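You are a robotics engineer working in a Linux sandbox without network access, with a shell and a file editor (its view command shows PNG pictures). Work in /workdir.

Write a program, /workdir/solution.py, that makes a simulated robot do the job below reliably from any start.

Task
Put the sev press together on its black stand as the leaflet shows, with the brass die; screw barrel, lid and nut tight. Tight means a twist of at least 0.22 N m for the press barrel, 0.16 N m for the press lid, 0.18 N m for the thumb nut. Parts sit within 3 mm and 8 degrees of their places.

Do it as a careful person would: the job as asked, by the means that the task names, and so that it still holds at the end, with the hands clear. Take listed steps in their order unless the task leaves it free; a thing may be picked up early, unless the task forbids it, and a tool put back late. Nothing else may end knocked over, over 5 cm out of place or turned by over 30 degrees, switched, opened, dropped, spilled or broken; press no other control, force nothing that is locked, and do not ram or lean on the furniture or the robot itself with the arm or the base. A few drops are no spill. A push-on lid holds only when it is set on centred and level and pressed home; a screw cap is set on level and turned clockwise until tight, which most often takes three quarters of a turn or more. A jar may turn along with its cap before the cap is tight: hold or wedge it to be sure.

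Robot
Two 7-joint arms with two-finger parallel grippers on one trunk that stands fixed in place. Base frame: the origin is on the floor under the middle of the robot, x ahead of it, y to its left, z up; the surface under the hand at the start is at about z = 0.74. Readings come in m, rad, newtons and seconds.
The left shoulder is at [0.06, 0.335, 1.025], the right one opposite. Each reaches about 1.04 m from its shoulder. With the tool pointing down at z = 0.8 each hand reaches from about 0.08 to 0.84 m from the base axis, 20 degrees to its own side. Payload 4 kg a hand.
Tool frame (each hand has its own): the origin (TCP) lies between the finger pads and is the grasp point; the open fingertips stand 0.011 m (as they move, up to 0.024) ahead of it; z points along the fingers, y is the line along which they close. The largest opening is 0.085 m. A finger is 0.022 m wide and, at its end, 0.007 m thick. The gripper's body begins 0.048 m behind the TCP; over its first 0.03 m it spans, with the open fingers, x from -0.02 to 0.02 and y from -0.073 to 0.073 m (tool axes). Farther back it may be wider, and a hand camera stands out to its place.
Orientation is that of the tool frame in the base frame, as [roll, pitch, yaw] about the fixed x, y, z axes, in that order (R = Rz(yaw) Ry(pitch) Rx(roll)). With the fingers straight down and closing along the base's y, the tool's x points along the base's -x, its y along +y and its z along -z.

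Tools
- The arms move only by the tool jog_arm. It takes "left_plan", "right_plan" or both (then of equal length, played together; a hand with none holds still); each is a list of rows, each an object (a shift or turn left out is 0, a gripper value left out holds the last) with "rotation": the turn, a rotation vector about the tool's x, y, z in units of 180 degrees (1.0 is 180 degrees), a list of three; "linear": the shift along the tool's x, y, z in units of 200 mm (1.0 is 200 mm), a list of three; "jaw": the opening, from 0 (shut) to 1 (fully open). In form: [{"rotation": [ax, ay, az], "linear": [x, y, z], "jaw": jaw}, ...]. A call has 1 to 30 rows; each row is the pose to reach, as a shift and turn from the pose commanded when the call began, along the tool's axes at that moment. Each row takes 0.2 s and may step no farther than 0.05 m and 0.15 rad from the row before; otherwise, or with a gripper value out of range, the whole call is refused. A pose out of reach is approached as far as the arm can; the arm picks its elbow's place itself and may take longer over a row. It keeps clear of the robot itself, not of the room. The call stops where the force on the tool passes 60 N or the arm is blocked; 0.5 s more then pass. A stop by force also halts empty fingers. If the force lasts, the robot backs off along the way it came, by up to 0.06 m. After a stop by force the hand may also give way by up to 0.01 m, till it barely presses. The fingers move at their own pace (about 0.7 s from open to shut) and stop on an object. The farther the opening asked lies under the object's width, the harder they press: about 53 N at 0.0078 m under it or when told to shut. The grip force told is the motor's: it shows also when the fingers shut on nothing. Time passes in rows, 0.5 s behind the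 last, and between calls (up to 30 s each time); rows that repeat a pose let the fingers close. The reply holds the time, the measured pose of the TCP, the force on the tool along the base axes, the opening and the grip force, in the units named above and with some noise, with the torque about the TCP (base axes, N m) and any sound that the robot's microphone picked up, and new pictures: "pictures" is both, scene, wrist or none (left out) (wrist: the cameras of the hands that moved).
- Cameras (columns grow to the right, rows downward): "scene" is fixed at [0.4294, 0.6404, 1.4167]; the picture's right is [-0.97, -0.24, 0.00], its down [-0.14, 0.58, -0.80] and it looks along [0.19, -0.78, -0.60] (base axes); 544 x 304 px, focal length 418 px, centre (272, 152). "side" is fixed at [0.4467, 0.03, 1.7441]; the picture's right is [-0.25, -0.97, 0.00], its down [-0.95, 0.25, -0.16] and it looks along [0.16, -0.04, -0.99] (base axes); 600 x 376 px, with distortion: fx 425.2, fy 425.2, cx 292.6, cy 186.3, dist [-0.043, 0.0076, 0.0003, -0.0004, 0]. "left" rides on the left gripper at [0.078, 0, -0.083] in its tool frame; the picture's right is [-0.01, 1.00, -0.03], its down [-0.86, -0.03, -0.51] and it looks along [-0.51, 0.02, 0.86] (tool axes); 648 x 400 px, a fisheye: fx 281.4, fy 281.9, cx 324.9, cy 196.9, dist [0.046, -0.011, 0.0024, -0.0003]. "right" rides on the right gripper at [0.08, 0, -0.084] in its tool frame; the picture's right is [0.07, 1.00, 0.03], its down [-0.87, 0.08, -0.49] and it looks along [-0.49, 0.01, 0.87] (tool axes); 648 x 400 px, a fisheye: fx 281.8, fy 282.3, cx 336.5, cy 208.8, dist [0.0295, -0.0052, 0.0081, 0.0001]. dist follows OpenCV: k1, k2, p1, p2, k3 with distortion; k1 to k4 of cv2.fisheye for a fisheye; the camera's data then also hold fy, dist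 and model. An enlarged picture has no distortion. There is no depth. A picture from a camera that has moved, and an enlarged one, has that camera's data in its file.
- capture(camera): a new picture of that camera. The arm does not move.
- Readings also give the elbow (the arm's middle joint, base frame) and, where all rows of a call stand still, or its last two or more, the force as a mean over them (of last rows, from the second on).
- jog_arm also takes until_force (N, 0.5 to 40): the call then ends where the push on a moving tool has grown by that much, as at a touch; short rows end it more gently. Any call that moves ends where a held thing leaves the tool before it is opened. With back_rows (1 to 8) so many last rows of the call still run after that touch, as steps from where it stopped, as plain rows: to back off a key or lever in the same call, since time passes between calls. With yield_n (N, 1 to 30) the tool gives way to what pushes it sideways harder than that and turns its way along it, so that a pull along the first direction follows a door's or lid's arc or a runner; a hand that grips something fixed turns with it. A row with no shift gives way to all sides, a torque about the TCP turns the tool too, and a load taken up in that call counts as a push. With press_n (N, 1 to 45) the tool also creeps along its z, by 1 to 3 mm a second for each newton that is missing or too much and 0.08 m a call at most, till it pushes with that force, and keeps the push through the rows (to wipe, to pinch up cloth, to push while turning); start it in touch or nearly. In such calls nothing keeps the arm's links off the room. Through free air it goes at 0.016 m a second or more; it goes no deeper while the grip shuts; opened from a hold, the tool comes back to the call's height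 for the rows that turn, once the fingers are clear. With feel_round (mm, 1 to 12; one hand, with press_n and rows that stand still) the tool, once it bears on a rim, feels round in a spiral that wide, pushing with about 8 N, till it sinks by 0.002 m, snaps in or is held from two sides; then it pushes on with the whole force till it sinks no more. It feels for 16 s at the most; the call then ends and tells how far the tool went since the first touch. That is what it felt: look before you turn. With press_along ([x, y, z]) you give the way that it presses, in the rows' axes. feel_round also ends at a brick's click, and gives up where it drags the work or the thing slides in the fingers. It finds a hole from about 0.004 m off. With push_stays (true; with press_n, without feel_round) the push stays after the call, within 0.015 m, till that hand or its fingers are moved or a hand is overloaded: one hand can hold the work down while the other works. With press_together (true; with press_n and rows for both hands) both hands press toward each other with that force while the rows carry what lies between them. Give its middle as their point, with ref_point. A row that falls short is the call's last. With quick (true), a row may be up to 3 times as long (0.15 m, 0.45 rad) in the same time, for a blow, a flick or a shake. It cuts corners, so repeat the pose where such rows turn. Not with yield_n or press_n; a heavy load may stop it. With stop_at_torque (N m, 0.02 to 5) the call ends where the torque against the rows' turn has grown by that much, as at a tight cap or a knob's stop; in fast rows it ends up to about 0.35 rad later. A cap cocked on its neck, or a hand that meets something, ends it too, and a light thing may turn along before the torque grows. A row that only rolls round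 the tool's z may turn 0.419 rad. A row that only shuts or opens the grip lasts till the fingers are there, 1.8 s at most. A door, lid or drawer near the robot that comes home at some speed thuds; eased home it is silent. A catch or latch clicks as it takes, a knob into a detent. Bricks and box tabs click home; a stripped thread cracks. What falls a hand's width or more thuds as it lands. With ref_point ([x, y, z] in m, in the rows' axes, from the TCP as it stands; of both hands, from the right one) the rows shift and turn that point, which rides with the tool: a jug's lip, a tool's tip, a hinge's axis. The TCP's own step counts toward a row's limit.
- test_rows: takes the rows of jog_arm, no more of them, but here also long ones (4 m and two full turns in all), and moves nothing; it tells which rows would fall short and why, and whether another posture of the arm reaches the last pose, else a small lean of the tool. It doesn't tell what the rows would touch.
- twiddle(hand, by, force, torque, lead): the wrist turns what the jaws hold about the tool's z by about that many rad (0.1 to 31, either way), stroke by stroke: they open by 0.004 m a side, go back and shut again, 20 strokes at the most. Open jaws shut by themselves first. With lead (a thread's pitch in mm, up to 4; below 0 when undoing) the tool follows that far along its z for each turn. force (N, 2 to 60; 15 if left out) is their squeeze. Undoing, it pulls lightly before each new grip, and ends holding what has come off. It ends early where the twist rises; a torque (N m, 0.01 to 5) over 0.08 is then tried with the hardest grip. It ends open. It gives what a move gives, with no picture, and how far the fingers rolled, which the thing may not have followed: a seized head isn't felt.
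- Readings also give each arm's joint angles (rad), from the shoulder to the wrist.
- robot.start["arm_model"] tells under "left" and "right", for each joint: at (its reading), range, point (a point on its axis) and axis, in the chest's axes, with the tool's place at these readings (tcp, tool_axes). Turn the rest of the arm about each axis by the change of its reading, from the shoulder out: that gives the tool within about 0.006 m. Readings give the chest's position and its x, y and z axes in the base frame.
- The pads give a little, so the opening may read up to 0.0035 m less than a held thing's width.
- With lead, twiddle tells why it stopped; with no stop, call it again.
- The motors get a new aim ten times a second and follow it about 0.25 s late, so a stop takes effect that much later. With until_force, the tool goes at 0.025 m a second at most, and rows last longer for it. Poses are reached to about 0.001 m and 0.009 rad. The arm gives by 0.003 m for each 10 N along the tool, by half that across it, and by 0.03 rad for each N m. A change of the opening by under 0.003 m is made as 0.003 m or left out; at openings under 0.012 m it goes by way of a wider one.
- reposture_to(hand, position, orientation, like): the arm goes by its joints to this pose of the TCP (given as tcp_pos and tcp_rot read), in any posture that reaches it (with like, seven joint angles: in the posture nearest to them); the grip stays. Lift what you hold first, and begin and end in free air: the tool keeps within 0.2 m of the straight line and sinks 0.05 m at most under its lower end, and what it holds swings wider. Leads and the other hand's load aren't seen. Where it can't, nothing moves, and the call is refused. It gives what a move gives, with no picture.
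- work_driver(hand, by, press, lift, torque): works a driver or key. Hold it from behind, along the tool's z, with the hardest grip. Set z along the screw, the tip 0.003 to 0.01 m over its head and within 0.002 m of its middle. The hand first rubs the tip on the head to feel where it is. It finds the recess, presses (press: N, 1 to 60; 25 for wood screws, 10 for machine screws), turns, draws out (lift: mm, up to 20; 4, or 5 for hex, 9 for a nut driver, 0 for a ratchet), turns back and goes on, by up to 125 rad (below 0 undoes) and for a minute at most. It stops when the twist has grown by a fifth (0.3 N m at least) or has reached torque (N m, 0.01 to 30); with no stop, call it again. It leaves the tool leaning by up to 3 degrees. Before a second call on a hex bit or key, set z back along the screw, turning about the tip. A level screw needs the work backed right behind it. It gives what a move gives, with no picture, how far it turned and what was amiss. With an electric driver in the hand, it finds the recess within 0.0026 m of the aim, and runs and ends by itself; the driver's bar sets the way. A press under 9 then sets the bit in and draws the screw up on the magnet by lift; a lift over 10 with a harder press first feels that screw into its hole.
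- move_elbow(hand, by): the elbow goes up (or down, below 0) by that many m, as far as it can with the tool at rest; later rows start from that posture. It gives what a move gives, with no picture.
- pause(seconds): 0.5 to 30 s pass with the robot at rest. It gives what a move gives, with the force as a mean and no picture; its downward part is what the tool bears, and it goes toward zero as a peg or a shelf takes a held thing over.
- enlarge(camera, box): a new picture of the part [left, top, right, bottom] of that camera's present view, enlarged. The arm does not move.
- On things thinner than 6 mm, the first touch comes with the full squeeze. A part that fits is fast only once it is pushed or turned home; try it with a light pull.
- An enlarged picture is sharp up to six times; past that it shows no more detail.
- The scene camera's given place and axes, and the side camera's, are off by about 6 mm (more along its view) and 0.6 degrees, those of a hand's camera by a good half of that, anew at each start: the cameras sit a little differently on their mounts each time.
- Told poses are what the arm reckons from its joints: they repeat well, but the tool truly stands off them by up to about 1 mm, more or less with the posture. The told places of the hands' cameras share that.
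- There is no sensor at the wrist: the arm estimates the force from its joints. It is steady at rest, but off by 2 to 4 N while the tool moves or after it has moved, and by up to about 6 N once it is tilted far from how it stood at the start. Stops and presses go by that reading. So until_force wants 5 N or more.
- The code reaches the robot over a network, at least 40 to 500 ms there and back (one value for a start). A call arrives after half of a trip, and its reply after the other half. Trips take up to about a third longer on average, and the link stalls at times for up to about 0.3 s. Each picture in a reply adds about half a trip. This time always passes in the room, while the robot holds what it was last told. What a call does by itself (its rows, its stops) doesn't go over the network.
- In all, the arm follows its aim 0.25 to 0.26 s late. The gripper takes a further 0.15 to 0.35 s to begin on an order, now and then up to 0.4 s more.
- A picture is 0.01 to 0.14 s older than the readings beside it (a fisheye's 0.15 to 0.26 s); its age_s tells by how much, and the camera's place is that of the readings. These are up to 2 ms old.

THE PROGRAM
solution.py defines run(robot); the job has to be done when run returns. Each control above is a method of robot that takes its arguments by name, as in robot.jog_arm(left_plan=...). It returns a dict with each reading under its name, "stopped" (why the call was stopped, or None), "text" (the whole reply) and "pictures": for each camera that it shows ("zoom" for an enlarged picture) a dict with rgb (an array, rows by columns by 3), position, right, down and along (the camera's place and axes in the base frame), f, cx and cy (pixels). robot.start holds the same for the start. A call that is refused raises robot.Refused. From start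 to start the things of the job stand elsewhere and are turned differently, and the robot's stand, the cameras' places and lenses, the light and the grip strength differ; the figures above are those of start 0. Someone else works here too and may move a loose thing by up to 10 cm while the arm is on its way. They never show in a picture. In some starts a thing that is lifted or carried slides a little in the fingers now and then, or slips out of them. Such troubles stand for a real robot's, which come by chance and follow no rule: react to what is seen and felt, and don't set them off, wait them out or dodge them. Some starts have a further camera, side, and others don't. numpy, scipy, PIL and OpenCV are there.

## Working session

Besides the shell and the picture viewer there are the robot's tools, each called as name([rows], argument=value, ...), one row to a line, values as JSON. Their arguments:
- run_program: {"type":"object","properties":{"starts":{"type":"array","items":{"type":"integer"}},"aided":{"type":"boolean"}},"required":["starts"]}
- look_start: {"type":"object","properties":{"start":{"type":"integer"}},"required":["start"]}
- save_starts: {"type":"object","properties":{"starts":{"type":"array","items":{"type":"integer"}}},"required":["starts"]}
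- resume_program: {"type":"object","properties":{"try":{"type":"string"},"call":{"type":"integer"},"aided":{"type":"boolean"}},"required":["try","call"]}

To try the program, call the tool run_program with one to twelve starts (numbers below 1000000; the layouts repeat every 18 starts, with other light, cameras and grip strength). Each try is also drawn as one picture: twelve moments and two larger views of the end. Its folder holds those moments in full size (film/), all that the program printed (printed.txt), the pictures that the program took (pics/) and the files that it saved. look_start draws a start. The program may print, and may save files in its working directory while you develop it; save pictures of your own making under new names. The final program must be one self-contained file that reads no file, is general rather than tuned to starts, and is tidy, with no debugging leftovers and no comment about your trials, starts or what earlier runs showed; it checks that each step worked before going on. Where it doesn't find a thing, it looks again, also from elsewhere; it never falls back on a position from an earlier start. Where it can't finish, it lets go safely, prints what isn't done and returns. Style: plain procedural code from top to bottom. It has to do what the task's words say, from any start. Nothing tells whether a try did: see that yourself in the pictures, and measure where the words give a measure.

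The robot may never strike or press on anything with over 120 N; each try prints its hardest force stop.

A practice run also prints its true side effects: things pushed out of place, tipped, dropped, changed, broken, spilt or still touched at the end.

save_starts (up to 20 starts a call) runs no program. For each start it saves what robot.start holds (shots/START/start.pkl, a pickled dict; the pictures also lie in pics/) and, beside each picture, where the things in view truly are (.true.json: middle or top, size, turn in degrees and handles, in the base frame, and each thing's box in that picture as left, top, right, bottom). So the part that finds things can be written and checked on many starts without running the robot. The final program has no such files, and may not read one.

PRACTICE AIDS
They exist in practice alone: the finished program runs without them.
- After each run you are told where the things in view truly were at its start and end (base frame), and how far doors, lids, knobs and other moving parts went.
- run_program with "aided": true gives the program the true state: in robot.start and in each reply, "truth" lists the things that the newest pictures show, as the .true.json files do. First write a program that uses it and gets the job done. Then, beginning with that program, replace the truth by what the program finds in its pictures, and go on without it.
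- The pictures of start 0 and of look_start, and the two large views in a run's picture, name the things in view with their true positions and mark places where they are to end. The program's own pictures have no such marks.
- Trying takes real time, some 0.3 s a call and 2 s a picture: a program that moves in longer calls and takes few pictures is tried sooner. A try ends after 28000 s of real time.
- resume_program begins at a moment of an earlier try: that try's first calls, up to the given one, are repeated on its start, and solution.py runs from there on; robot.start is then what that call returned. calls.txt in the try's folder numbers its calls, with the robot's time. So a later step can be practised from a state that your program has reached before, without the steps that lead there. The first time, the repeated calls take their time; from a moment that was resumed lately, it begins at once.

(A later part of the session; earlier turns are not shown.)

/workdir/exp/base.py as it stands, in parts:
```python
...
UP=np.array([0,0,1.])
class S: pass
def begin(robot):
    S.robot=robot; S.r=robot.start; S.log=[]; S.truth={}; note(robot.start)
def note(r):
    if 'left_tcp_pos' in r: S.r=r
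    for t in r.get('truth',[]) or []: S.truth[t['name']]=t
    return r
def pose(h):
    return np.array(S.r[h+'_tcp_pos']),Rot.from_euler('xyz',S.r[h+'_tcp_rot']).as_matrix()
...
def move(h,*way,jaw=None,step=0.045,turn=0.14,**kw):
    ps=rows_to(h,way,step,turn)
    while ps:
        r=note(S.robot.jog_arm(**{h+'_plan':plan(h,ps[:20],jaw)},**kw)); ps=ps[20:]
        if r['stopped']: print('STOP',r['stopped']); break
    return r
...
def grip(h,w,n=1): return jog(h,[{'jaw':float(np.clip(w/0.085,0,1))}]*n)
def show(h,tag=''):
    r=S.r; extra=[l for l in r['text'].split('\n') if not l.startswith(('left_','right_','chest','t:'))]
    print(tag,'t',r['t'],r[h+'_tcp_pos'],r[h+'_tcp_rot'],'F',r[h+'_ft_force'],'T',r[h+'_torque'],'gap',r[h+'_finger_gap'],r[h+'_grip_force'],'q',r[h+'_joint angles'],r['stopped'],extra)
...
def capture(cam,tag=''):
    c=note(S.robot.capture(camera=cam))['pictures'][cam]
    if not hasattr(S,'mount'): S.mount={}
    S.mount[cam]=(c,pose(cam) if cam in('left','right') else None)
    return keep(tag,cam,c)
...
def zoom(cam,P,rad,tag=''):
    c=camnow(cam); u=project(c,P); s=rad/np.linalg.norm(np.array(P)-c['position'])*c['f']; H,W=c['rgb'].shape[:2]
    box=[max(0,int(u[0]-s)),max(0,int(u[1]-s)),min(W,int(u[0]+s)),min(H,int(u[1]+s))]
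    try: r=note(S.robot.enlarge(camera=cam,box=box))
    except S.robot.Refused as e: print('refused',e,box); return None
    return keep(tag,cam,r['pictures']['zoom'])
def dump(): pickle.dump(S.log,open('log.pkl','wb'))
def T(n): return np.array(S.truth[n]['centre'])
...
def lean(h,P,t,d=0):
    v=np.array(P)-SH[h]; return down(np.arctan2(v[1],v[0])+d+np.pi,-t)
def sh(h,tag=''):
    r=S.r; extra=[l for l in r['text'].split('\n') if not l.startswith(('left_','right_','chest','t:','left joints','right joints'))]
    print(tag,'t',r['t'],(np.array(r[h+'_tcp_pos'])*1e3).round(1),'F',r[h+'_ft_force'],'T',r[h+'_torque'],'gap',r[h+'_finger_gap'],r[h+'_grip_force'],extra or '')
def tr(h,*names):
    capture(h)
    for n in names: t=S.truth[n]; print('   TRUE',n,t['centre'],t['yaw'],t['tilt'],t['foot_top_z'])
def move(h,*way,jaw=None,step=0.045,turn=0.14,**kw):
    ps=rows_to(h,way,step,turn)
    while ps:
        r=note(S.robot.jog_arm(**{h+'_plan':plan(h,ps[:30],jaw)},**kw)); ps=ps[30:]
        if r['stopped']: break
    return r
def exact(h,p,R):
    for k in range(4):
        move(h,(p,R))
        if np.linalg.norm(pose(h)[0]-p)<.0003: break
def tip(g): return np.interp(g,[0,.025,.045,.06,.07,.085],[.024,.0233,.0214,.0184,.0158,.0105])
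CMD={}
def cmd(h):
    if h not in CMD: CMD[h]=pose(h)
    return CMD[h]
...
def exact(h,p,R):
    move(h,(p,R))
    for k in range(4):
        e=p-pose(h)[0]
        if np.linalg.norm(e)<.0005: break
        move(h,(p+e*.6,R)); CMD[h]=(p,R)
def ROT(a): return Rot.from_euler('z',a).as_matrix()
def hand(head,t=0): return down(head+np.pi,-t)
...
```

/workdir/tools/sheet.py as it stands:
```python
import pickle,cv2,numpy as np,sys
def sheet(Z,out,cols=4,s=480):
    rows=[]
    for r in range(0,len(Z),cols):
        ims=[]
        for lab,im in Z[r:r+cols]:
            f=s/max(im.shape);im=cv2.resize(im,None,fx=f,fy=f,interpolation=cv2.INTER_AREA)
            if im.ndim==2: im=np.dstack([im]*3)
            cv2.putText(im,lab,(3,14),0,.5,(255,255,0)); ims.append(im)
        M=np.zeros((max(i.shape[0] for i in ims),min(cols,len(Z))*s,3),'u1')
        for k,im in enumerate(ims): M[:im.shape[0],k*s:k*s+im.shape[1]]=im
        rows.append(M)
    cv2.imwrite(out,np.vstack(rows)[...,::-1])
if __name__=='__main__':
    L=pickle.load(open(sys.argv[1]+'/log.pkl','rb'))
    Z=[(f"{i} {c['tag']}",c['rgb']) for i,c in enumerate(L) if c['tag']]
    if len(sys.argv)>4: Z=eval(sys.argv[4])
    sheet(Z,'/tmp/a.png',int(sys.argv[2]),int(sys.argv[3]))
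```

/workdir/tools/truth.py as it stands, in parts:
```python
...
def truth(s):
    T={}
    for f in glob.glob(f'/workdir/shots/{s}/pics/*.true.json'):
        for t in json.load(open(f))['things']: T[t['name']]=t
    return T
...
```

View /tmp/a.png

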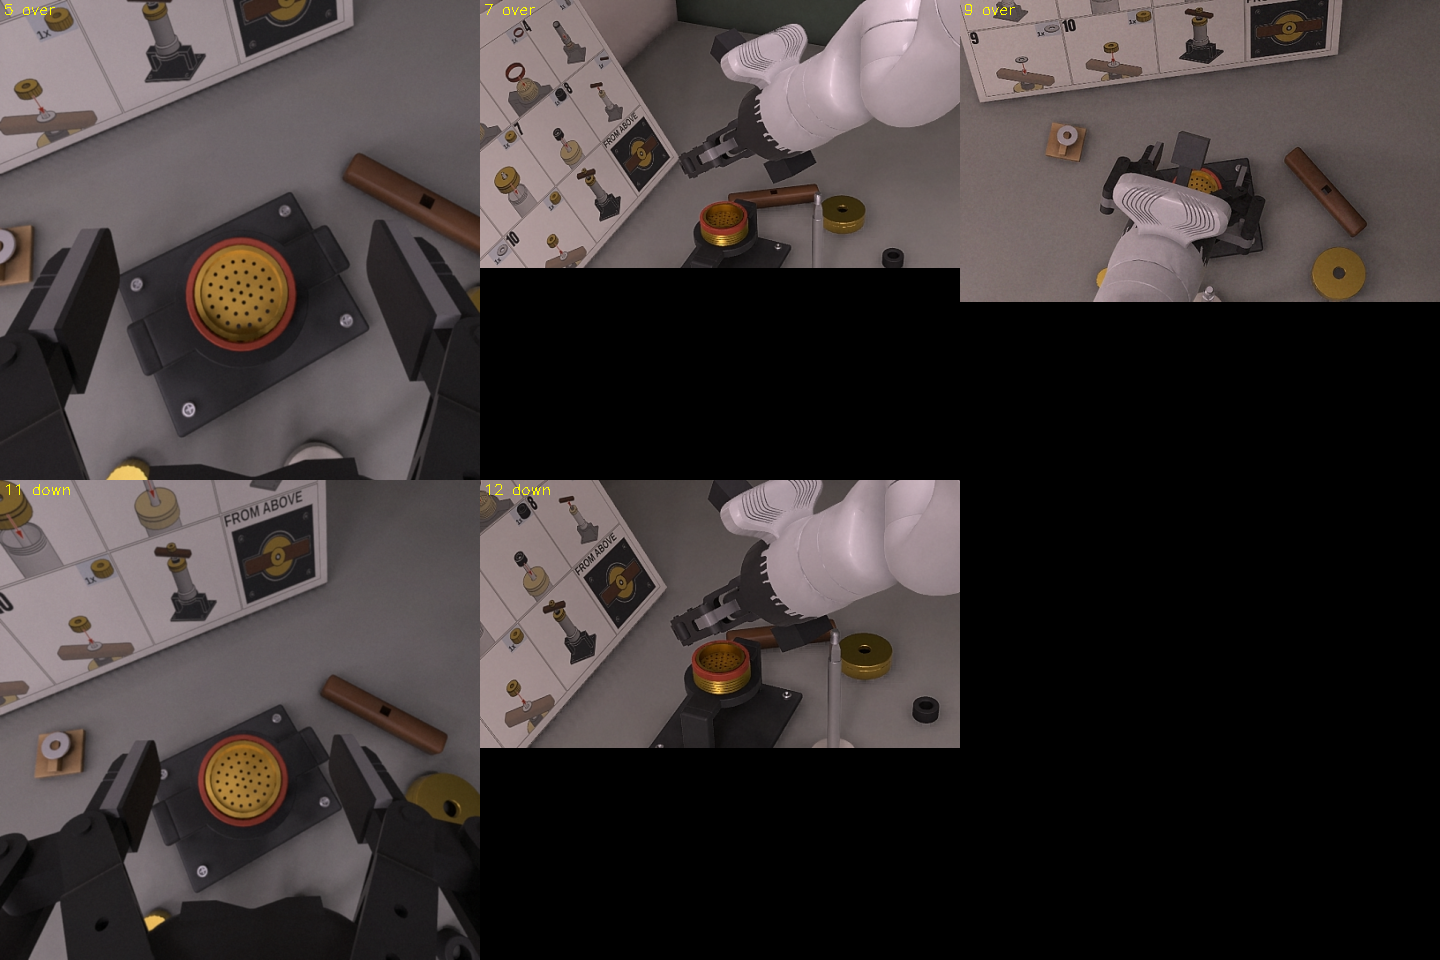

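resume_program(try="009_start0", call=140, aided=true)

```text
start 0: the program ran to its end; ended at 191 s after 23 calls; force stops 0; side effects: sp barrel is still touched; picture: runs/011_start0/film.png
truly, at the start (base frame, m): fine sev die middle [0.563, 0.061, 0.745], turned -4.0 degrees; sealing ring middle [0.779, -0.19, 0.744], turned 43.0 degrees; press plunger middle [0.579, -0.04, 0.818], turned 28.0 degrees; rubber buffer middle [0.504, -0.128, 0.747], turned -121.0 degrees; press handle middle [0.676, -0.208, 0.749], turned 25.0 degrees; steel washer middle [0.813, 0.058, 0.755], turned -103.0 degrees; press barrel middle [0.75, 0.161, 0.769], turned 156.0 degrees; press lid middle [0.581, -0.195, 0.749], turned -12.0 degrees; thumb nut middle [0.64, 0.054, 0.746], turned -4.0 degrees; star die middle [0.581, 0.133, 0.745], turned -91.0 degrees; ribbon die middle [0.591, 0.273, 0.745], turned -54.0 degrees; wide spacer middle [0.633, 0.376, 0.752], turned -109.0 degrees; narrow spacer middle [0.691, 0.331, 0.746], turned -97.0 degrees
truly, at the end (base frame, m): fine sev die middle [0.692, -0.06, 0.824], turned -18.0 degrees; sealing ring middle [0.692, -0.06, 0.826], turned 56.0 degrees; press plunger middle [0.579, -0.04, 0.818], turned 28.0 degrees; rubber buffer middle [0.504, -0.128, 0.747], turned -121.0 degrees; press handle middle [0.676, -0.208, 0.749], turned 25.0 degrees; steel washer middle [0.813, 0.058, 0.755], turned -103.0 degrees; press barrel middle [0.692, -0.06, 0.878], turned 142.0 degrees; press lid middle [0.581, -0.195, 0.749], turned -12.0 degrees; thumb nut middle [0.64, 0.054, 0.746], turned -4.0 degrees; washer rest middle [0.81, 0.062, 0.747], turned -116.0 degrees; star die middle [0.581, 0.133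, 0.745], turned -91.0 degrees; sev press leaflet middle [0.952, -0.073, 0.873], turned -97.0 degrees; ribbon die middle [0.591, 0.273, 0.745], turned -54.0 degrees; knurled nut middle [0.772, 0.292, 0.746], turned -68.0 degrees; narrow spacer middle [0.691, 0.331, 0.746], turned -97.0 degrees
   TRUE press barrel [0.423, 0.15, 0.768] -36.0 93 [0.732, 0.805]
 t 171.5 [418.9 122.3 853.5] F [1.9, -0.3, -5.4] T [0.46, 0.3, 0.23] gap 0.0508 36.8 
   TRUE press barrel [0.423, 0.15, 0.849] -35.0 93 [0.812, 0.885]
 t 173.6 [419.3 122.1 883.9] F [-0.3, -0.6, -2.0] T [0.08, 0.06, -0.02] gap 0.0508 36.7 
   TRUE press barrel [0.422, 0.139, 0.861] 74.0 50 [0.796, 0.925]
 t 176.1 [520.3 122.5 902.7] F [-2.7, 0.0, -3.0] T [-0.03, -0.41, 0.05] gap 0.0508 36.4 
   TRUE press barrel [0.523, 0.116, 0.875] 106.0 0 [0.815, 0.935]
 t 184.4 [0.6865, -0.0554, 0.9245] [3.136, -0.874, -0.55] F [-3.3, -1.8, -2.4] T [0.37, -0.32, 0.26] gap 0.0508 36.0 q [0.41, 0.726, -0.218, 1.634, -0.894, -0.14, 0.983] None ["left joints allow a turn about the tool's z of: [6.109, -6.109]"]
   TRUE press barrel [0.692, -0.059, 0.896] 143.0 0 [0.837, 0.956]
[ 0.69233532 -0.05941837  0.83702578]
down t 189.8 [686.4 -56.1 905.8] F [-2.2, -0.5, -0.4] T [0.23, -0.35, 0.09] gap 0.0504 36.1 ["stopped in row 17 (left hand): the force on the tool changed by as much as was asked; the commanded pose now lies on the row's line, as far along as the tool got"]
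   TRUE press barrel [0.692, -0.06, 0.878] 142.0 0 [0.818, 0.937]
   TRUE sealing ring [0.692, -0.06, 0.826] 56.0 0 [0.822, 0.83]
[ 0.69213634 -0.06011351  0.81831901]
```

```bash
cd /workdir; cat >> exp/base.py <<'E'
def arc(h,C,ang,dz=0,dturn=.12,**kw):
    p,R=cmd(h); n=int(np.ceil(abs(ang)/dturn))
    return move(h,*[(C+ROT(ang*k/n)@(p-C)+UP*dz*k/n,ROT(ang*k/n)@R) for k in range(1,n+1)],**kw)
def tq(h,C,tag=''):
    r=S.r; F=np.array(r[h+'_ft_force']); M=np.array(r[h+'_torque'])+np.cross(pose(h)[0]-C,F)
    extra=[l[:110] for l in r['text'].split('\n') if not l.startswith(('left_','right_','chest','t:','left joints','right joints'))]
    print(tag,'z %.1f yaw %.2f'%(r[h+'_tcp_pos'][2]*1e3,r[h+'_tcp_rot'][2]),'F',F,'Mz %.2f'%M[2],r[h+'_finger_gap'],r[h+'_grip_force'],extra or '')
E
cat > exp/e6.py <<'E'
def run(robot):
    begin(robot); h='left'; n='press barrel'
    C=np.array([0.692,-0.06,0.918])
    grip(h,.068); tr(h,n); p,R=pose(h); move(h,(p+[0,0,.02],R))
    R=lean(h,C,.45); move(h,(C-R[:,2]*.008,R))
    for k in range(6):
        arc(h,C,.8 if k==0 else 1.6); tq(h,C,'back')
        grip(h,.044); tq(h,C,'grip'); CMD[h]=pose(h)
        for j in range(2):
            r=arc(h,C,-.8,press_n=5,press_along=(cmd(h)[1].T@-UP).tolist(),stop_at_torque=.45); tq(h,C,'turn')
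            if r['stopped']: break
        grip(h,.066); tr(h,n)
        if r['stopped']: break
        R=lean(h,C,.45,-.8); move(h,(C-R[:,2]*.008,R))
    zoom('scene',C-[0,0,.06],.08,'down')
    dump()
E
cat exp/base.py exp/e6.py > solution.py;  grep jog runs/011_start0/calls.txt | tail -1
```

```text
160 189.8 s jog_arm
```

resume_program(try="011_start0", call=160, aided=true)

```text
start 0: the program ran to its end; ended at 265 s after 48 calls; force stops 0; side effects: none; picture: runs/012_start0/film.png
truly, at the start (base frame, m): fine sev die middle [0.563, 0.061, 0.745], turned -4.0 degrees; sealing ring middle [0.779, -0.19, 0.744], turned 43.0 degrees; press plunger middle [0.579, -0.04, 0.818], turned 28.0 degrees; rubber buffer middle [0.504, -0.128, 0.747], turned -121.0 degrees; press handle middle [0.676, -0.208, 0.749], turned 25.0 degrees; steel washer middle [0.813, 0.058, 0.755], turned -103.0 degrees; press barrel middle [0.75, 0.161, 0.769], turned 156.0 degrees; press lid middle [0.581, -0.195, 0.749], turned -12.0 degrees; thumb nut middle [0.64, 0.054, 0.746], turned -4.0 degrees; star die middle [0.581, 0.133, 0.745], turned -91.0 degrees; ribbon die middle [0.591, 0.273, 0.745], turned -54.0 degrees; wide spacer middle [0.633, 0.376, 0.752], turned -109.0 degrees; narrow spacer middle [0.691, 0.331, 0.746], turned -97.0 degrees
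truly, at the end (base frame, m): fine sev die middle [0.692, -0.06, 0.824], turned -18.0 degrees; sealing ring middle [0.692, -0.06, 0.826], turned 56.0 degrees; press plunger middle [0.579, -0.04, 0.818], turned 28.0 degrees; rubber buffer middle [0.504, -0.128, 0.747], turned -121.0 degrees; press handle middle [0.676, -0.208, 0.749], turned 25.0 degrees; steel washer middle [0.813, 0.058, 0.755], turned -103.0 degrees; press barrel middle [0.692, -0.06, 0.873], turned -48.0 degrees; press lid middle [0.581, -0.195, 0.749], turned -12.0 degrees; thumb nut middle [0.64, 0.054, 0.746], turned -4.0 degrees; washer rest middle [0.81, 0.062, 0.747], turned -116.0 degrees; sev press leaflet middle [0.952, -0.073, 0.873], turned -97.0 degrees; star die middle [0.581, 0.133, 0.745], turned -91.0 degrees; ribbon die middle [0.591, 0.273, 0.745], turned -54.0 degrees; knurled nut middle [0.772, 0.292, 0.746], turned -68.0 degrees; narrow spacer middle [0.691, 0.331, 0.746], turned -97.0 degrees
   TRUE press barrel [0.692, -0.06, 0.878] 142.0 0 [0.818, 0.937]
back z 924.4 yaw 0.25 F [ 1.1 -1.3  0. ] Mz 0.09 0.068 0.0 
grip z 924.8 yaw 0.25 F [ 0.6 -1.1  0.3] Mz -0.09 0.0504 36.4 
turn z 924.3 yaw -0.55 F [-3.9 -0.2  4.9] Mz 0.07 0.0504 36.4 
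turn z 924.2 yaw -1.36 F [-4.6  0.9  4.8] Mz 0.22 0.0504 36.7 
   TRUE press barrel [0.692, -0.06, 0.877] 50.0 0 [0.817, 0.936]
back z 923.0 yaw 0.26 F [-1.2 -1.3  0.4] Mz -0.11 0.066 0.0 
grip z 922.9 yaw 0.26 F [-1.9 -1.4  0. ] Mz -0.06 0.0504 31.4 
turn z 922.3 yaw -0.54 F [-5.9 -0.4  5.7] Mz 0.07 0.0504 31.7 
turn z 921.6 yaw -1.35 F [-3.4  1.   3.5] Mz 0.05 0.05 31.3 
   TRUE press barrel [0.692, -0.06, 0.876] -42.0 0 [0.817, 0.936]
OFF 0.004276862702061287 0.00625079072734263 chest axes: [[1.0, 0.0, 0.0], [0.0, 1.0, 0.0], [0.0, 0.0, 1.0]]
back z 921.9 yaw 0.25 F [-0.8 -0.9  1.1] Mz 0.07 0.066 0.0 
grip z 922.8 yaw 0.25 F [ 0.3 -2.3  0.6] Mz 0.00 0.05 31.8 
turn z 922.5 yaw -0.55 F [-0.9 -2.1  4.7] Mz 0.00 0.05 31.4 
turn z 922.1 yaw -1.35 F [-2.1 -1.2  4.4] Mz 0.10 0.05 31.7 
   TRUE press barrel [0.692, -0.06, 0.875] -134.0 0 [0.816, 0.935]
back z 922.2 yaw 0.25 F [ 0.2 -1.9  0.2] Mz 0.08 0.0656 0.1 
grip z 922.5 yaw 0.25 F [-0.2 -2.   0. ] Mz 0.07 0.0504 31.2 
turn z 921.9 yaw -0.56 F [-2.9 -0.8  4.7] Mz 0.02 0.0504 31.5 
turn z 921.5 yaw -1.36 F [-3.6 -0.3  4.3] Mz 0.05 0.05 30.4 
   TRUE press barrel [0.692, -0.06, 0.875] 135.0 0 [0.815, 0.934]
back z 922.1 yaw 0.25 F [-0.6 -1.3  0. ] Mz -0.07 0.066 0.1 
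grip z 922.0 yaw 0.25 F [-0.5 -1.1 -0.5] Mz -0.09 0.0504 36.7 
turn z 921.8 yaw -0.56 F [-2.8  0.3  4.1] Mz 0.00 0.0504 36.1 
turn z 921.1 yaw -1.35 F [-4.6  1.4  4.7] Mz 0.08 0.0504 36.3 
   TRUE press barrel [0.692, -0.06, 0.874] 43.0 0 [0.814, 0.933]
back z 921.8 yaw 0.25 F [-0.6 -0.7 -0.4] Mz 0.07 0.066 0.1 
grip z 922.2 yaw 0.25 F [-1.4 -0.3  0.5] Mz -0.05 0.0504 41.5 
turn z 921.8 yaw -0.56 F [-3.  -1.1  4.3] Mz 0.14 0.0504 42.1 
turn z 921.4 yaw -1.36 F [-4.4  0.3  4.3] Mz -0.06 0.0504 40.8 
   TRUE press barrel [0.692, -0.06, 0.873] -48.0 0 [0.814, 0.933]
```

```bash
cd /workdir; cat > exp/e6.py <<'E'
def run(robot):
    begin(robot); h='left'; n='press barrel'
    C=np.array([0.692,-0.06,0.914])
    R=lean(h,C,.45,-.8); move(h,(C-R[:,2]*.008,R))
    for k in range(12):
        arc(h,C,1.6); grip(h,.044); tq(h,C,'grip'); CMD[h]=pose(h)
        r=arc(h,C,-1.6,dz=-.0008,stop_at_torque=.45); tq(h,C,'turn');tr(h,n)
        if r['stopped']: break
        grip(h,.066); 
        R=lean(h,C,.45,-.8); move(h,(C-R[:,2]*.008,R))
    note(robot.pause(seconds=.5)); tq(h,C,'rest')
    for k in range(8):
        arc(h,C,-.03); tq(h,C,'more');tr(h,n)
    zoom('scene',C-[0,0,.06],.08,'down')
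    dump()
E
cat exp/base.py exp/e6.py > solution.py;  grep jog runs/012_start0/calls.txt | tail -1
```

```text
206 264.7 s jog_arm
```

resume_program(try="012_start0", call=206, aided=true)

```text
start 0: the program ran to its end; ended at 319 s after 42 calls; force stops 0; side effects: sp barrel is still touched; picture: runs/013_start0/film.png
truly, at the start (base frame, m): fine sev die middle [0.563, 0.061, 0.745], turned -4.0 degrees; sealing ring middle [0.779, -0.19, 0.744], turned 43.0 degrees; press plunger middle [0.579, -0.04, 0.818], turned 28.0 degrees; rubber buffer middle [0.504, -0.128, 0.747], turned -121.0 degrees; press handle middle [0.676, -0.208, 0.749], turned 25.0 degrees; steel washer middle [0.813, 0.058, 0.755], turned -103.0 degrees; press barrel middle [0.75, 0.161, 0.769], turned 156.0 degrees; press lid middle [0.581, -0.195, 0.749], turned -12.0 degrees; thumb nut middle [0.64, 0.054, 0.746], turned -4.0 degrees; star die middle [0.581, 0.133, 0.745], turned -91.0 degrees; ribbon die middle [0.591, 0.273, 0.745], turned -54.0 degrees; wide spacer middle [0.633, 0.376, 0.752], turned -109.0 degrees; narrow spacer middle [0.691, 0.331, 0.746], turned -97.0 degrees
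truly, at the end (base frame, m): fine sev die middle [0.692, -0.06, 0.824], turned -18.0 degrees; press plunger middle [0.579, -0.04, 0.818], turned 28.0 degrees; rubber buffer middle [0.504, -0.128, 0.747], turned -121.0 degrees; press handle middle [0.676, -0.208, 0.749], turned 25.0 degrees; steel washer middle [0.813, 0.058, 0.755], turned -103.0 degrees; press barrel middle [0.692, -0.06, 0.87], turned -40.0 degrees; press lid middle [0.581, -0.195, 0.749], turned -12.0 degrees; thumb nut middle [0.64, 0.054, 0.746], turned -4.0 degrees; washer rest middle [0.81, 0.062, 0.747], turned -116.0 degrees; sev press leaflet middle [0.952, -0.073, 0.873], turned -97.0 degrees; star die middle [0.581, 0.133, 0.745], turned -91.0 degrees; ribbon die middle [0.591, 0.273, 0.745], turned -54.0 degrees; knurled nut middle [0.772, 0.292, 0.746], turned -68.0 degrees; narrow spacer middle [0.691, 0.331, 0.746], turned -97.0 degrees
grip z 921.3 yaw 0.25 F [-2.5  2.4  2.1] Mz 0.04 0.0508 41.6 
turn z 920.6 yaw -1.35 F [-3.8  3.1  2.8] Mz 0.05 0.0508 41.7 
   TRUE press barrel [0.692, -0.06, 0.872] -140.0 0 [0.813, 0.932]
grip z 921.0 yaw 0.25 F [-3.   0.8  3.6] Mz 0.17 0.0508 41.8 
turn z 920.3 yaw -1.36 F [-5.4  3.5  0.3] Mz -0.06 0.0508 41.3 
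   TRUE press barrel [0.692, -0.06, 0.872] 127.0 0 [0.812, 0.931]
grip z 921.4 yaw 0.24 F [-0.4  0.1  1.8] Mz -0.06 0.0508 41.0 
turn z 920.7 yaw -1.36 F [-4.2  3.4  4.8] Mz -0.05 0.0508 41.7 
   TRUE press barrel [0.692, -0.06, 0.871] 35.0 0 [0.811, 0.93]
grip z 921.0 yaw 0.26 F [-1.8  1.9  2.1] Mz 0.14 0.0508 41.6 
turn z 920.4 yaw -1.31 F [-2.3 -0.9  0.8] Mz 0.17 0.05 30.9 ['stopped in row 14 (left hand): the torque grew by the amount asked; the commanded pose is now the measured one']
   TRUE press barrel [0.692, -0.06, 0.87] -40.0 0 [0.811, 0.93]
rest z 920.5 yaw -1.30 F [-1.1 -0.1  0.9] Mz -0.23 0.05 30.1 
OFF 2.845943168483368e-05 0.03199999999999983 chest axes: [[1.0, 0.0, 0.0], [0.0, 1.0, 0.0], [0.0, 0.0, 1.0]]
more z 920.4 yaw -1.30 F [-3.8 -0.8  0.7] Mz 0.78 0.05 30.3 
   TRUE press barrel [0.692, -0.06, 0.87] -40.0 0 [0.811, 0.93]
more z 920.4 yaw -1.33 F [-4.5 -1.3  1.3] Mz 0.97 0.0504 31.4 
   TRUE press barrel [0.692, -0.06, 0.87] -40.0 0 [0.811, 0.93]
more z 920.4 yaw -1.36 F [-4.6 -2.5  0.5] Mz 1.07 0.0504 32.0 
   TRUE press barrel [0.692, -0.06, 0.87] -40.0 0 [0.811, 0.93]
more z 920.3 yaw -1.40 F [-4.1 -1.3  1.2] Mz 0.91 0.0508 33.5 
   TRUE press barrel [0.692, -0.06, 0.87] -40.0 0 [0.811, 0.93]
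more z 920.2 yaw -1.43 F [-3.1 -3.7  0.7] Mz 0.96 0.0508 34.3 
   TRUE press barrel [0.692, -0.06, 0.87] -40.0 0 [0.811, 0.93]
more z 920.2 yaw -1.46 F [-2.5 -3.8  0.3] Mz 0.85 0.0508 34.6 
   TRUE press barrel [0.692, -0.06, 0.87] -40.0 0 [0.811, 0.93]
more z 920.1 yaw -1.49 F [-1.7 -3.3  0.3] Mz 0.61 0.0508 34.4 
   TRUE press barrel [0.692, -0.06, 0.87] -40.0 0 [0.811, 0.93]
more z 920.2 yaw -1.52 F [ 0.3 -6.2  0.2] Mz 0.63 0.0508 34.0 
   TRUE press barrel [0.692, -0.06, 0.87] -40.0 0 [0.811, 0.93]
```

```bash
cd /workdir; cat >> exp/base.py <<'E'
def pick(h,n,gz,t,w,squeeze=.005,low=None,R=None,fly=.97):
    "grip so that lowest pad corner is gz above the part's foot"
    D=T(n); D[2]=S.truth[n]['foot_top_z'][0]; R=lean(h,D,t) if R is None else R
    corner=R[:,2]*tip(w)-R[:,0]*.011; fw=np.cross(R[:,1],-UP); 
    p=D+UP*gz-corner-fw*max(.003,.011-t*.018)
    move(h,(pose(h)[0]*[1,1,0]+UP*fly,cmd(h)[1]),(p*[1,1,0]+UP*fly,R),(p+UP*.04,R),jaw=w+.014); exact(h,p,R); grip(h,w-squeeze); sh(h,'grip '+n)
    off=pose(h)[1].T@(D-pose(h)[0]); move(h,(p+UP*.03,R)); capture(h); zoom(h,pose(h)[0]+R@off+UP*(gz+.01),max(.03,w*.7),'held')
    D=T(n); D[2]-=S.truth[n]['size'][2]/2; print('off',off*1e3, pose(h)[1].T@(D-pose(h)[0])*1e3)
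    return off
def put(h,n,off,C,t,above,R=None,below=.006):
    R=lean(h,C,t) if R is None else R; p=C-R@off; q=pose(h)[0]; q[2]=p[2]+above+.015
    move(h,(q,cmd(h)[1]),(p+UP*(above+.015),R)); exact(h,p+UP*above,R); show(h,'above'); tr(h,n); zoom(h,C+UP*(above+.01),.04,'above')
    move(h,(p-UP*below,R),step=.003,until_force=7); sh(h,'down'); print('foot',pose(h)[0]+pose(h)[1]@off); tr(h,n); zoom(h,C+UP*.01,.04,'down')
def screw(h,n,C,t,w,pitch,squeeze=.005,tq0=.4,N=16):
    p0,R0=pose(h); CMD[h]=(p0,R0); z=0
    for k in range(N):
        a=-1.6 if k else -.8
        r=arc(h,C,a,press_n=4,press_along=(cmd(h)[1].T@-UP).tolist(),stop_at_torque=tq0); tq(h,C,'turn');tr(h,*n)
        if r['stopped']: break
        grip(h,w+.012); p0[2]=pose(h)[0][2]
        move(h,(C+ROT(-.8)@(p0-C),ROT(-.8)@R0)); arc(h,C,1.6); grip(h,w-squeeze); CMD[h]=pose(h)
    for k in range(3):
        arc(h,C,-.025); tq(h,C,'more');tr(h,*n)
    grip(h,w+.012)
E
cat > exp/e7.py <<'E'
def run(robot):
    begin(robot); h='left'; tr(h); tr('side')
    grip(h,.07); p,R=pose(h); move(h,(p+UP*.06,R),([.3,.45,1.05],hand(.3)))
    h='right'; C=np.array([0.692,-0.0595,0.83]); R=lean(h,C,.55)
    move(h,(C+UP*.16,R)); capture(h); zoom(h,C+UP*.1,.04,'barrel')
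    n='press plunger'; off=pick(h,n,.108,.55,.012,.007); put(h,n,off,C,.55,.105,below=.012); grip(h,.04); move(h,(pose(h)[0]+UP*.06,R)); tr(h,n); zoom(h,C+UP*.12,.035,'in'); zoom('scene',C+UP*.13,.04,'in')
    n='press lid'; off=pick(h,n,.002,.55,.059); put(h,n,off,C+UP*.088,.55,.072)
    screw(h,[n],C+UP*.1,.55,.059,.003); move(h,(pose(h)[0]+UP*.07,pose(h)[1]),(C+UP*.19,R)); tr(h,n,'press plunger'); zoom(h,C+UP*.12,.035,'in'); zoom('scene',C+UP*.13,.04,'in')
    dump()
E
cat exp/base.py exp/e7.py > solution.py;  grep jog runs/013_start0/calls.txt | tail -1
```

```text
245 318.0 s jog_arm
```

resume_program(try="013_start0", call=245, aided=true)

```text
start 0: the program ran to its end; ended at 501 s after 126 calls; force stops 0; side effects: none; picture: runs/014_start0/film.png
truly, at the start (base frame, m): fine sev die middle [0.563, 0.061, 0.745], turned -4.0 degrees; sealing ring middle [0.779, -0.19, 0.744], turned 43.0 degrees; press plunger middle [0.579, -0.04, 0.818], turned 28.0 degrees; rubber buffer middle [0.504, -0.128, 0.747], turned -121.0 degrees; press handle middle [0.676, -0.208, 0.749], turned 25.0 degrees; steel washer middle [0.813, 0.058, 0.755], turned -103.0 degrees; press barrel middle [0.75, 0.161, 0.769], turned 156.0 degrees; press lid middle [0.581, -0.195, 0.749], turned -12.0 degrees; thumb nut middle [0.64, 0.054, 0.746], turned -4.0 degrees; star die middle [0.581, 0.133, 0.745], turned -91.0 degrees; ribbon die middle [0.591, 0.273, 0.745], turned -54.0 degrees; wide spacer middle [0.633, 0.376, 0.752], turned -109.0 degrees; narrow spacer middle [0.691, 0.331, 0.746], turned -97.0 degrees
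truly, at the end (base frame, m): fine sev die middle [0.692, -0.06, 0.824], turned -18.0 degrees; press plunger middle [0.692, -0.061, 0.908], turned 22.0 degrees; rubber buffer middle [0.504, -0.128, 0.747], turned -121.0 degrees; press handle middle [0.676, -0.208, 0.749], turned 25.0 degrees; steel washer middle [0.813, 0.058, 0.755], turned -103.0 degrees; press barrel middle [0.692, -0.06, 0.87], turned -41.0 degrees; press lid middle [0.692, -0.06, 0.927], turned 177.0 degrees; thumb nut middle [0.64, 0.054, 0.746], turned -4.0 degrees; sev press leaflet middle [0.952, -0.073, 0.873], turned -97.0 degrees; washer rest middle [0.81, 0.062, 0.747], turned -116.0 degrees; star die middle [0.581, 0.133, 0.745], turned -91.0 degrees; end collar middle [0.609, 0.456, 0.744], turned -82.0 degrees; ribbon die middle [0.591, 0.273, 0.745], turned -54.0 degrees; wide spacer middle [0.633, 0.376, 0.752], turned -109.0 degrees
, -0.059, 0.999] -3.0 0 [0.99, 1.009]
down t 382.1 [689.  -60.3 949.6] F [0.8, 0.0, 2.2] T [0.21, 0.27, 0.16] gap 0.0588 26.1 ["stopped in row 25 (right hand): the force on the tool changed by as much as was asked; the commanded pose now lies on the row's line, as far along as the tool got"]
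foot [ 0.69183038 -0.05989617  0.92510682]
   TRUE press lid [0.692, -0.06, 0.934] -3.0 0 [0.925, 0.943]
turn z 949.2 yaw -0.40 F [-2.5 -1.5  1.4] Mz -0.00 0.0588 25.6 
   TRUE press lid [0.692, -0.06, 0.934] -49.0 0 [0.925, 0.943]
turn z 948.0 yaw -0.39 F [-4.3 -0.1  2.8] Mz 0.11 0.0584 25.7 
   TRUE press lid [0.692, -0.06, 0.933] -142.0 0 [0.924, 0.942]
turn z 947.0 yaw -0.40 F [-4.3  2.4  3.2] Mz 0.02 0.058 21.2 
   TRUE press lid [0.692, -0.06, 0.932] 125.0 0 [0.923, 0.941]
turn z 943.9 yaw -0.39 F [-5.9  0.1  2.7] Mz 0.00 0.058 20.1 
   TRUE press lid [0.692, -0.06, 0.931] 33.0 0 [0.922, 0.94]
turn z 943.3 yaw -0.39 F [-5.7  0.1  3.5] Mz 0.13 0.0584 25.7 
   TRUE press lid [0.692, -0.06, 0.931] -60.0 0 [0.922, 0.94]
turn z 942.5 yaw -0.39 F [-7.8  0.7  2.4] Mz -0.15 0.0588 25.9 
   TRUE press lid [0.692, -0.06, 0.93] -152.0 0 [0.921, 0.939]
turn z 942.3 yaw -0.40 F [-6.4 -0.6  3.5] Mz 0.00 0.0588 26.4 
   TRUE press lid [0.692, -0.06, 0.929] 113.0 0 [0.92, 0.938]
OFF 0.004219307121183731 0.01335733268105783 chest axes: [[1.0, 0.0, 0.0], [0.0, 1.0, 0.0], [0.0, 0.0, 1.0]]
turn z 941.9 yaw -0.40 F [-1.9  1.2  2.7] Mz -0.01 0.0588 26.7 
   TRUE press lid [0.692, -0.06, 0.928] 21.0 0 [0.919, 0.937]
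turn z 940.8 yaw -0.39 F [-4.7 -0.8  4.1] Mz 0.05 0.0588 25.7 
   TRUE press lid [0.692, -0.06, 0.928] -71.0 0 [0.919, 0.937]
turn z 939.5 yaw -0.39 F [-5.   0.4  2.5] Mz 0.15 0.0584 26.4 
   TRUE press lid [0.692, -0.06, 0.927] -165.0 0 [0.918, 0.936]
turn z 937.8 yaw 0.89 F [1.1 0.3 2.9] Mz -0.11 0.0584 21.0 ['stopped in row 4 (right hand): the torque grew by the amount asked; the commanded pose is now the measured one']
   TRUE press lid [0.692, -0.06, 0.927] 177.0 0 [0.918, 0.936]
more z 937.8 yaw 0.89 F [ 2.6 -0.1  2.9] Mz 0.49 0.0584 22.3 
   TRUE press lid [0.692, -0.06, 0.927] 177.0 0 [0.918, 0.936]
more z 937.7 yaw 0.86 F [4.8 0.9 3. ] Mz 0.82 0.0584 23.0 
   TRUE press lid [0.692, -0.06, 0.927] 177.0 0 [0.918, 0.936]
more z 937.5 yaw 0.84 F [5.  1.8 2.9] Mz 0.85 0.0584 25.7 
   TRUE press lid [0.692, -0.06, 0.927] 177.0 0 [0.918, 0.936]
   TRUE press lid [0.692, -0.06, 0.927] 177.0 0 [0.918, 0.936]
   TRUE press plunger [0.692, -0.061, 0.908] 22.0 0 [0.83, 0.986]
```

```bash
cd /workdir; D=$(ls -d runs/* | tail -1); head -14 $D/printed.txt | cut -c1-220; python3 tools/sheet.py $D 4 420; grep jog $D/calls.txt | tail -1
```

```text
OFF 0.009845811292118102 0.012384363581878038 chest axes: [[1.0, 0.0, 0.0], [0.0, 1.0, 0.0], [0.0, 0.0, 1.0]]
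grip press plunger t 338.7 [573.8 -43.3 873.3] F [1.5, -0.2, 1.7] T [0.07, 0.5, -0.1] gap 0.012 44.2 
off [-64.78209228  -0.15573295 116.66223153] [-64.99450812   0.99953379 116.64679527]
above t 347.1 [0.6868, -0.0616, 1.0682] [3.14, -0.55, 0.407] F [1.4, -0.3, -1.2] T [0.03, 0.32, -0.03] gap 0.012 43.4 q [0.326, 0.532, -0.134, 1.223, 0.105, 0.843, -0.065] None ["right joints allow a turn about the tool'
   TRUE press plunger [0.692, -0.06, 1.013] 22.0 0 [0.935, 1.091]
down t 356.6 [687.5 -61.7 963.3] F [-0.6, 0.5, 0.2] T [0.07, 0.25, -0.1] gap 0.012 44.2 ["stopped in row 9 (right hand): the force on the tool changed by as much as was asked; the commanded pose now lies on the row's lin
foot [ 0.69254696 -0.05955716  0.8299705 ]
   TRUE press plunger [0.692, -0.06, 0.908] 22.0 1 [0.83, 0.986]
   TRUE press plunger [0.692, -0.061, 0.908] 22.0 0 [0.83, 0.986]
grip press lid t 369.4 [ 578.2 -195.   764.5] F [-0.2, 0.8, 0.6] T [0.11, 0.01, -0.12] gap 0.0588 26.1 
off [-10.51705728   0.73637139  22.29213456] [-10.31912985   0.39954802  22.53166484]
above t 376.0 [0.6891, -0.06, 1.0147] [3.141, -0.552, 0.407] F [0.7, 0.1, 1.1] T [0.17, 0.3, -0.17] gap 0.0588 25.9 q [0.325, 0.571, -0.136, 1.333, 0.124, 0.691, -0.084] None ["right joints allow a turn about the tool's 
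   TRUE press lid [0.692, -0.059, 0.999] -3.0 0 [0.99, 1.009]
down t 382.1 [689.  -60.3 949.6] F [0.8, 0.0, 2.2] T [0.21, 0.27, 0.16] gap 0.0588 26.1 ["stopped in row 25 (right hand): the force on the tool changed by as much as was asked; the commanded pose now lies on the row's li
368 500.1 s jog_arm
```

View /tmp/a.png

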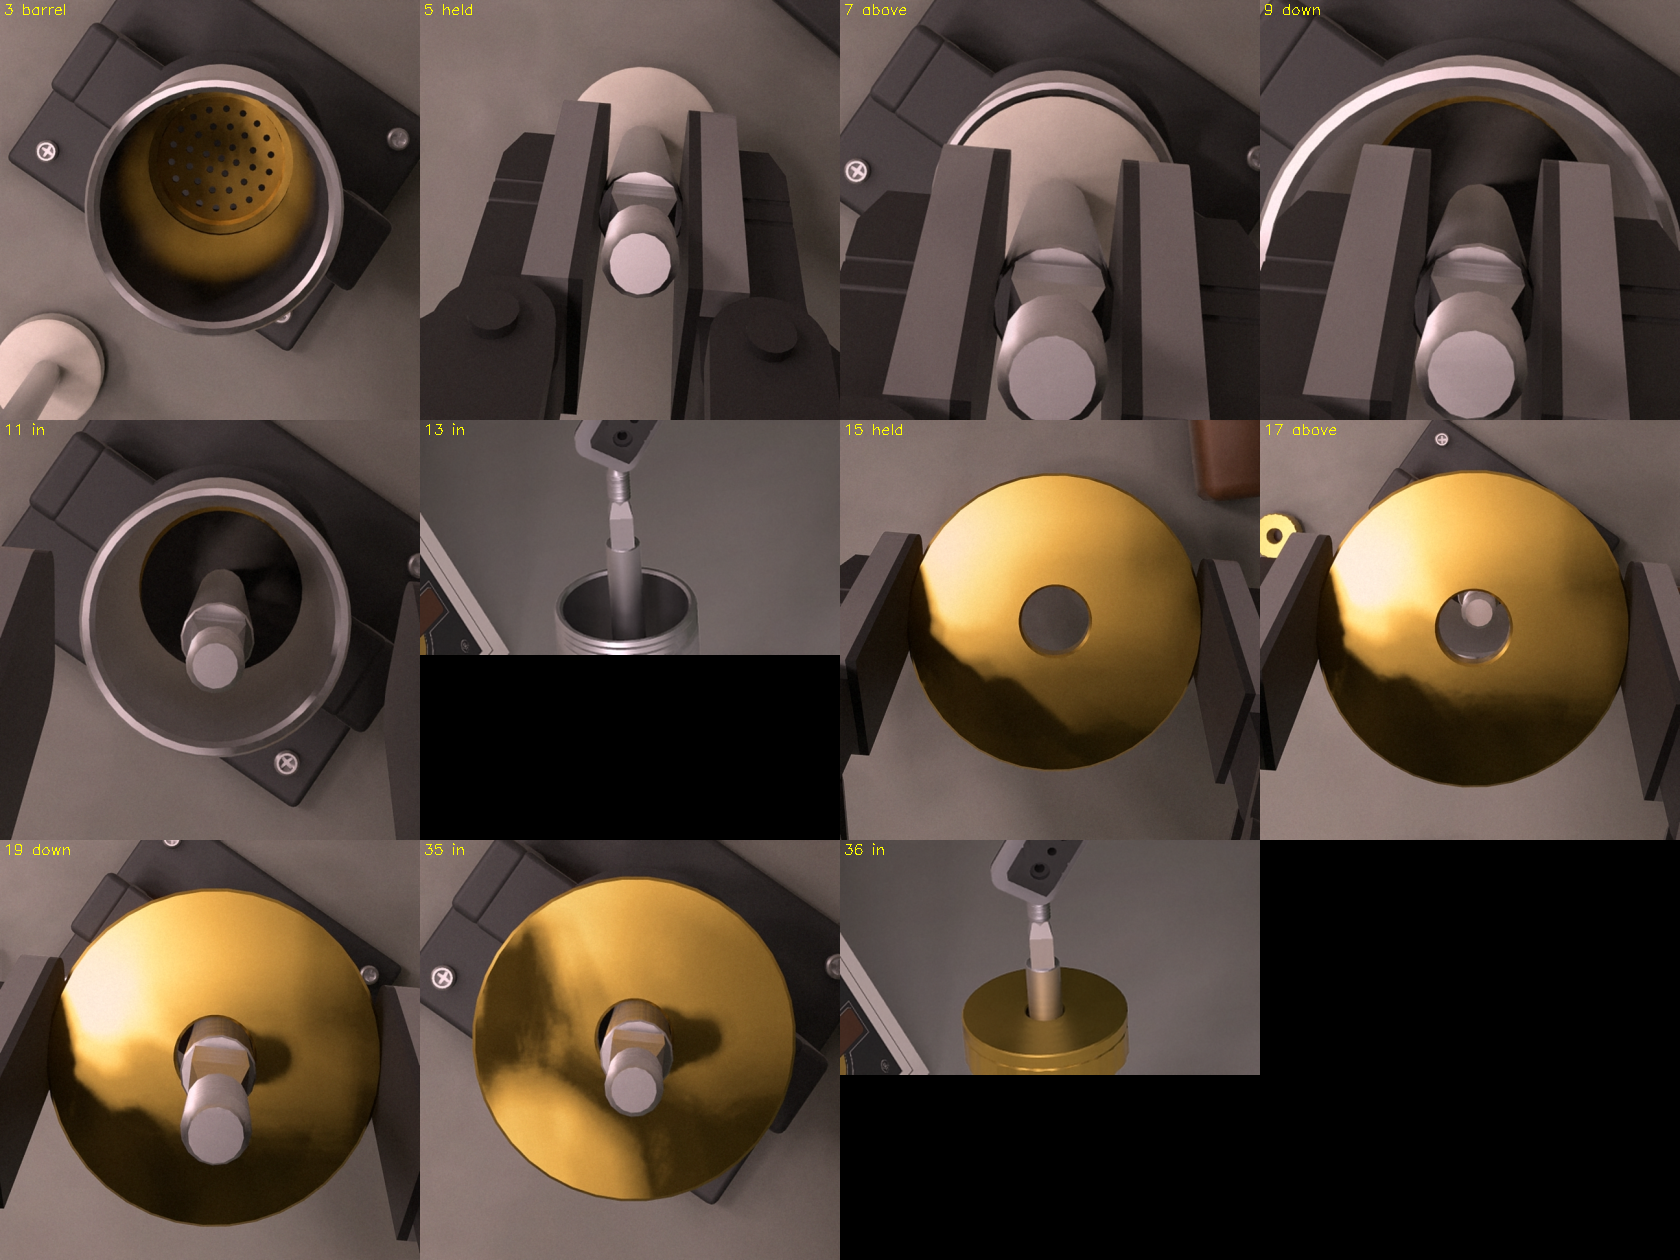

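```bash
cd /workdir; cat > exp/e8.py <<'E'
def run(robot):
    begin(robot); h='right'; tr(h); tr('side')
    C=np.array([0.692,-0.060,0.936])
    n='rubber buffer'; off=pick(h,n,.002,.4,.026,fly=1.02); put(h,n,off,C,.4,.055); grip(h,.04); move(h,(pose(h)[0]+UP*.065,pose(h)[1])); tr(h,n); zoom(h,C+UP*.02,.035,'in')
    n='press handle'; off=pick(h,n,.002,.6,.022,R=hand(np.radians(25),.6),fly=1.02); put(h,n,off,C+UP*.02,.6,.035,R=hand(-.2,.6)); zoom('scene',C+UP*.03,.05,'on')
    for k in range(6):
        r=arc(h,C,.25,dturn=.05,press_n=4,press_along=(cmd(h)[1].T@-UP).tolist()); tq(h,C,'turn');tr(h,n,'press plunger')
    grip(h,.036); move(h,(pose(h)[0]+UP*.04,pose(h)[1]),(C+UP*.09,lean(h,C,.55))); tr(h,n); zoom(h,C+UP*.04,.06,'in');zoom('scene',C+UP*.03,.05,'on')
    move(h,([.45,-.4,1.05],hand(0,0)))
    h='left'
    n='steel washer'; off=pick(h,n,-.005,.45,.024,.004,fly=1.02); put(h,n,off,C+UP*.036,.45,.02); grip(h,.04); move(h,(pose(h)[0]+UP*.04,pose(h)[1])); tr(h,n); zoom(h,C+UP*.04,.025,'in');zoom('scene',C+UP*.03,.05,'on')
    dump()
E
cat exp/base.py exp/e8.py > solution.py
```

```text
(no output)
```

resume_program(try="014_start0", call=368, aided=true)

```text
start 0: the program ran to its end; ended at 591 s after 92 calls; force stops 0; side effects: none; picture: runs/015_start0/film.png
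truly, at the start (base frame, m): fine sev die middle [0.563, 0.061, 0.745], turned -4.0 degrees; sealing ring middle [0.779, -0.19, 0.744], turned 43.0 degrees; press plunger middle [0.579, -0.04, 0.818], turned 28.0 degrees; rubber buffer middle [0.504, -0.128, 0.747], turned -121.0 degrees; press handle middle [0.676, -0.208, 0.749], turned 25.0 degrees; steel washer middle [0.813, 0.058, 0.755], turned -103.0 degrees; press barrel middle [0.75, 0.161, 0.769], turned 156.0 degrees; press lid middle [0.581, -0.195, 0.749], turned -12.0 degrees; thumb nut middle [0.64, 0.054, 0.746], turned -4.0 degrees; star die middle [0.581, 0.133, 0.745], turned -91.0 degrees; ribbon die middle [0.591, 0.273, 0.745], turned -54.0 degrees; wide spacer middle [0.633, 0.376, 0.752], turned -109.0 degrees; narrow spacer middle [0.691, 0.331, 0.746], turned -97.0 degrees
truly, at the end (base frame, m): press plunger middle [0.692, -0.061, 0.908], turned 65.0 degrees; rubber buffer middle [0.692, -0.06, 0.943], turned -124.0 degrees; press handle middle [0.692, -0.061, 0.964], turned 74.0 degrees; steel washer middle [0.692, -0.061, 0.974], turned -114.0 degrees; press barrel middle [0.692, -0.06, 0.87], turned -41.0 degrees; press lid middle [0.692, -0.06, 0.927], turned 172.0 degrees; thumb nut middle [0.64, 0.054, 0.746], turned -4.0 degrees; sev press leaflet middle [0.952, -0.073, 0.873], turned -97.0 degrees; washer rest middle [0.81, 0.062, 0.747], turned -116.0 degrees; star die middle [0.581, 0.133, 0.745], turned -91.0 degrees
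.979] -11.0 0 [0.97, 0.989]
turn z 996.4 yaw 0.06 F [-0.1 -0.5  2.4] Mz 0.07 0.022 26.5 
   TRUE press handle [0.692, -0.06, 0.978] 3.0 0 [0.969, 0.987]
   TRUE press plunger [0.692, -0.06, 0.908] 22.0 0 [0.83, 0.986]
turn z 994.4 yaw 0.30 F [0.  0.1 3. ] Mz -0.07 0.022 25.8 
   TRUE press handle [0.692, -0.061, 0.976] 17.0 0 [0.967, 0.985]
   TRUE press plunger [0.692, -0.06, 0.908] 22.0 0 [0.83, 0.986]
turn z 993.0 yaw 0.55 F [0.  0.7 2.4] Mz 0.07 0.022 25.9 
   TRUE press handle [0.692, -0.06, 0.974] 31.0 0 [0.965, 0.983]
   TRUE press plunger [0.692, -0.06, 0.908] 22.0 0 [0.83, 0.986]
turn z 991.6 yaw 0.81 F [1.  1.3 3.1] Mz 0.01 0.022 26.2 
   TRUE press handle [0.692, -0.06, 0.973] 46.0 0 [0.963, 0.982]
   TRUE press plunger [0.692, -0.06, 0.908] 37.0 0 [0.83, 0.986]
turn z 988.2 yaw 1.05 F [0.8 1.9 2.5] Mz 0.02 0.022 26.0 
   TRUE press handle [0.692, -0.06, 0.97] 60.0 0 [0.961, 0.979]
   TRUE press plunger [0.692, -0.06, 0.908] 51.0 0 [0.83, 0.986]
turn z 988.3 yaw 1.31 F [-1.1  0.5  2.4] Mz -0.11 0.022 26.3 
   TRUE press handle [0.692, -0.061, 0.97] 75.0 0 [0.961, 0.979]
   TRUE press plunger [0.692, -0.061, 0.908] 65.0 0 [0.83, 0.986]
   TRUE press handle [0.692, -0.06, 0.964] 74.0 0 [0.955, 0.973]
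OFF 0.005148002222255 0.007765825575458983 chest axes: [[1.0, 0.0, 0.0001], [0.0, 1.0, 0.0], [-0.0001, 0.0, 1.0]]
OFF 0.006478645549557562 0.005865207597374169 chest axes: [[1.0, 0.0, 0.0001], [0.0, 1.0, 0.0], [-0.0001, 0.0, 1.0]]
OFF 0.006271653809551184 0.0071010160066883555 chest axes: [[1.0, 0.0, 0.0], [0.0, 1.0, 0.0], [0.0, 0.0, 1.0]]
grip steel washer t 575.2 [810.4  58.8 774.9] F [-1.5, -1.3, 1.2] T [0.24, -0.25, 0.0] gap 0.0236 16.0 
off [-6.58438856 -0.06539043 20.02127746] [-6.84907592 -1.34239636 21.21386648]
above t 584.4 [0.6895, -0.0585, 1.0128] [-3.14, -0.44, -0.551] F [-0.6, -0.2, -0.1] T [0.28, -0.23, 0.08] gap 0.0236 15.6 q [0.527, 0.78, -0.063, 0.894, 0.059, 1.03, -0.03] None ["left joints allow a turn about the tool's z of: [3.316, -3.316]"]
   TRUE steel washer [0.692, -0.06, 0.993] -114.0 0 [0.992, 0.994]
down t 587.3 [690.1 -58.6 999.4] F [-1.2, -0.2, 1.7] T [0.16, 0.0, 0.15] gap 0.0236 15.6 ["stopped in row 8 (left hand): the force on the tool changed by as much as was asked; the commanded pose now lies on the row's line, as far along as the tool got"]
foot [ 0.6923754  -0.05988709  0.97848647]
   TRUE steel washer [0.692, -0.06, 0.979] -114.0 0 [0.978, 0.981]
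   TRUE steel washer [0.692, -0.061, 0.974] -114.0 0 [0.973, 0.975]
```

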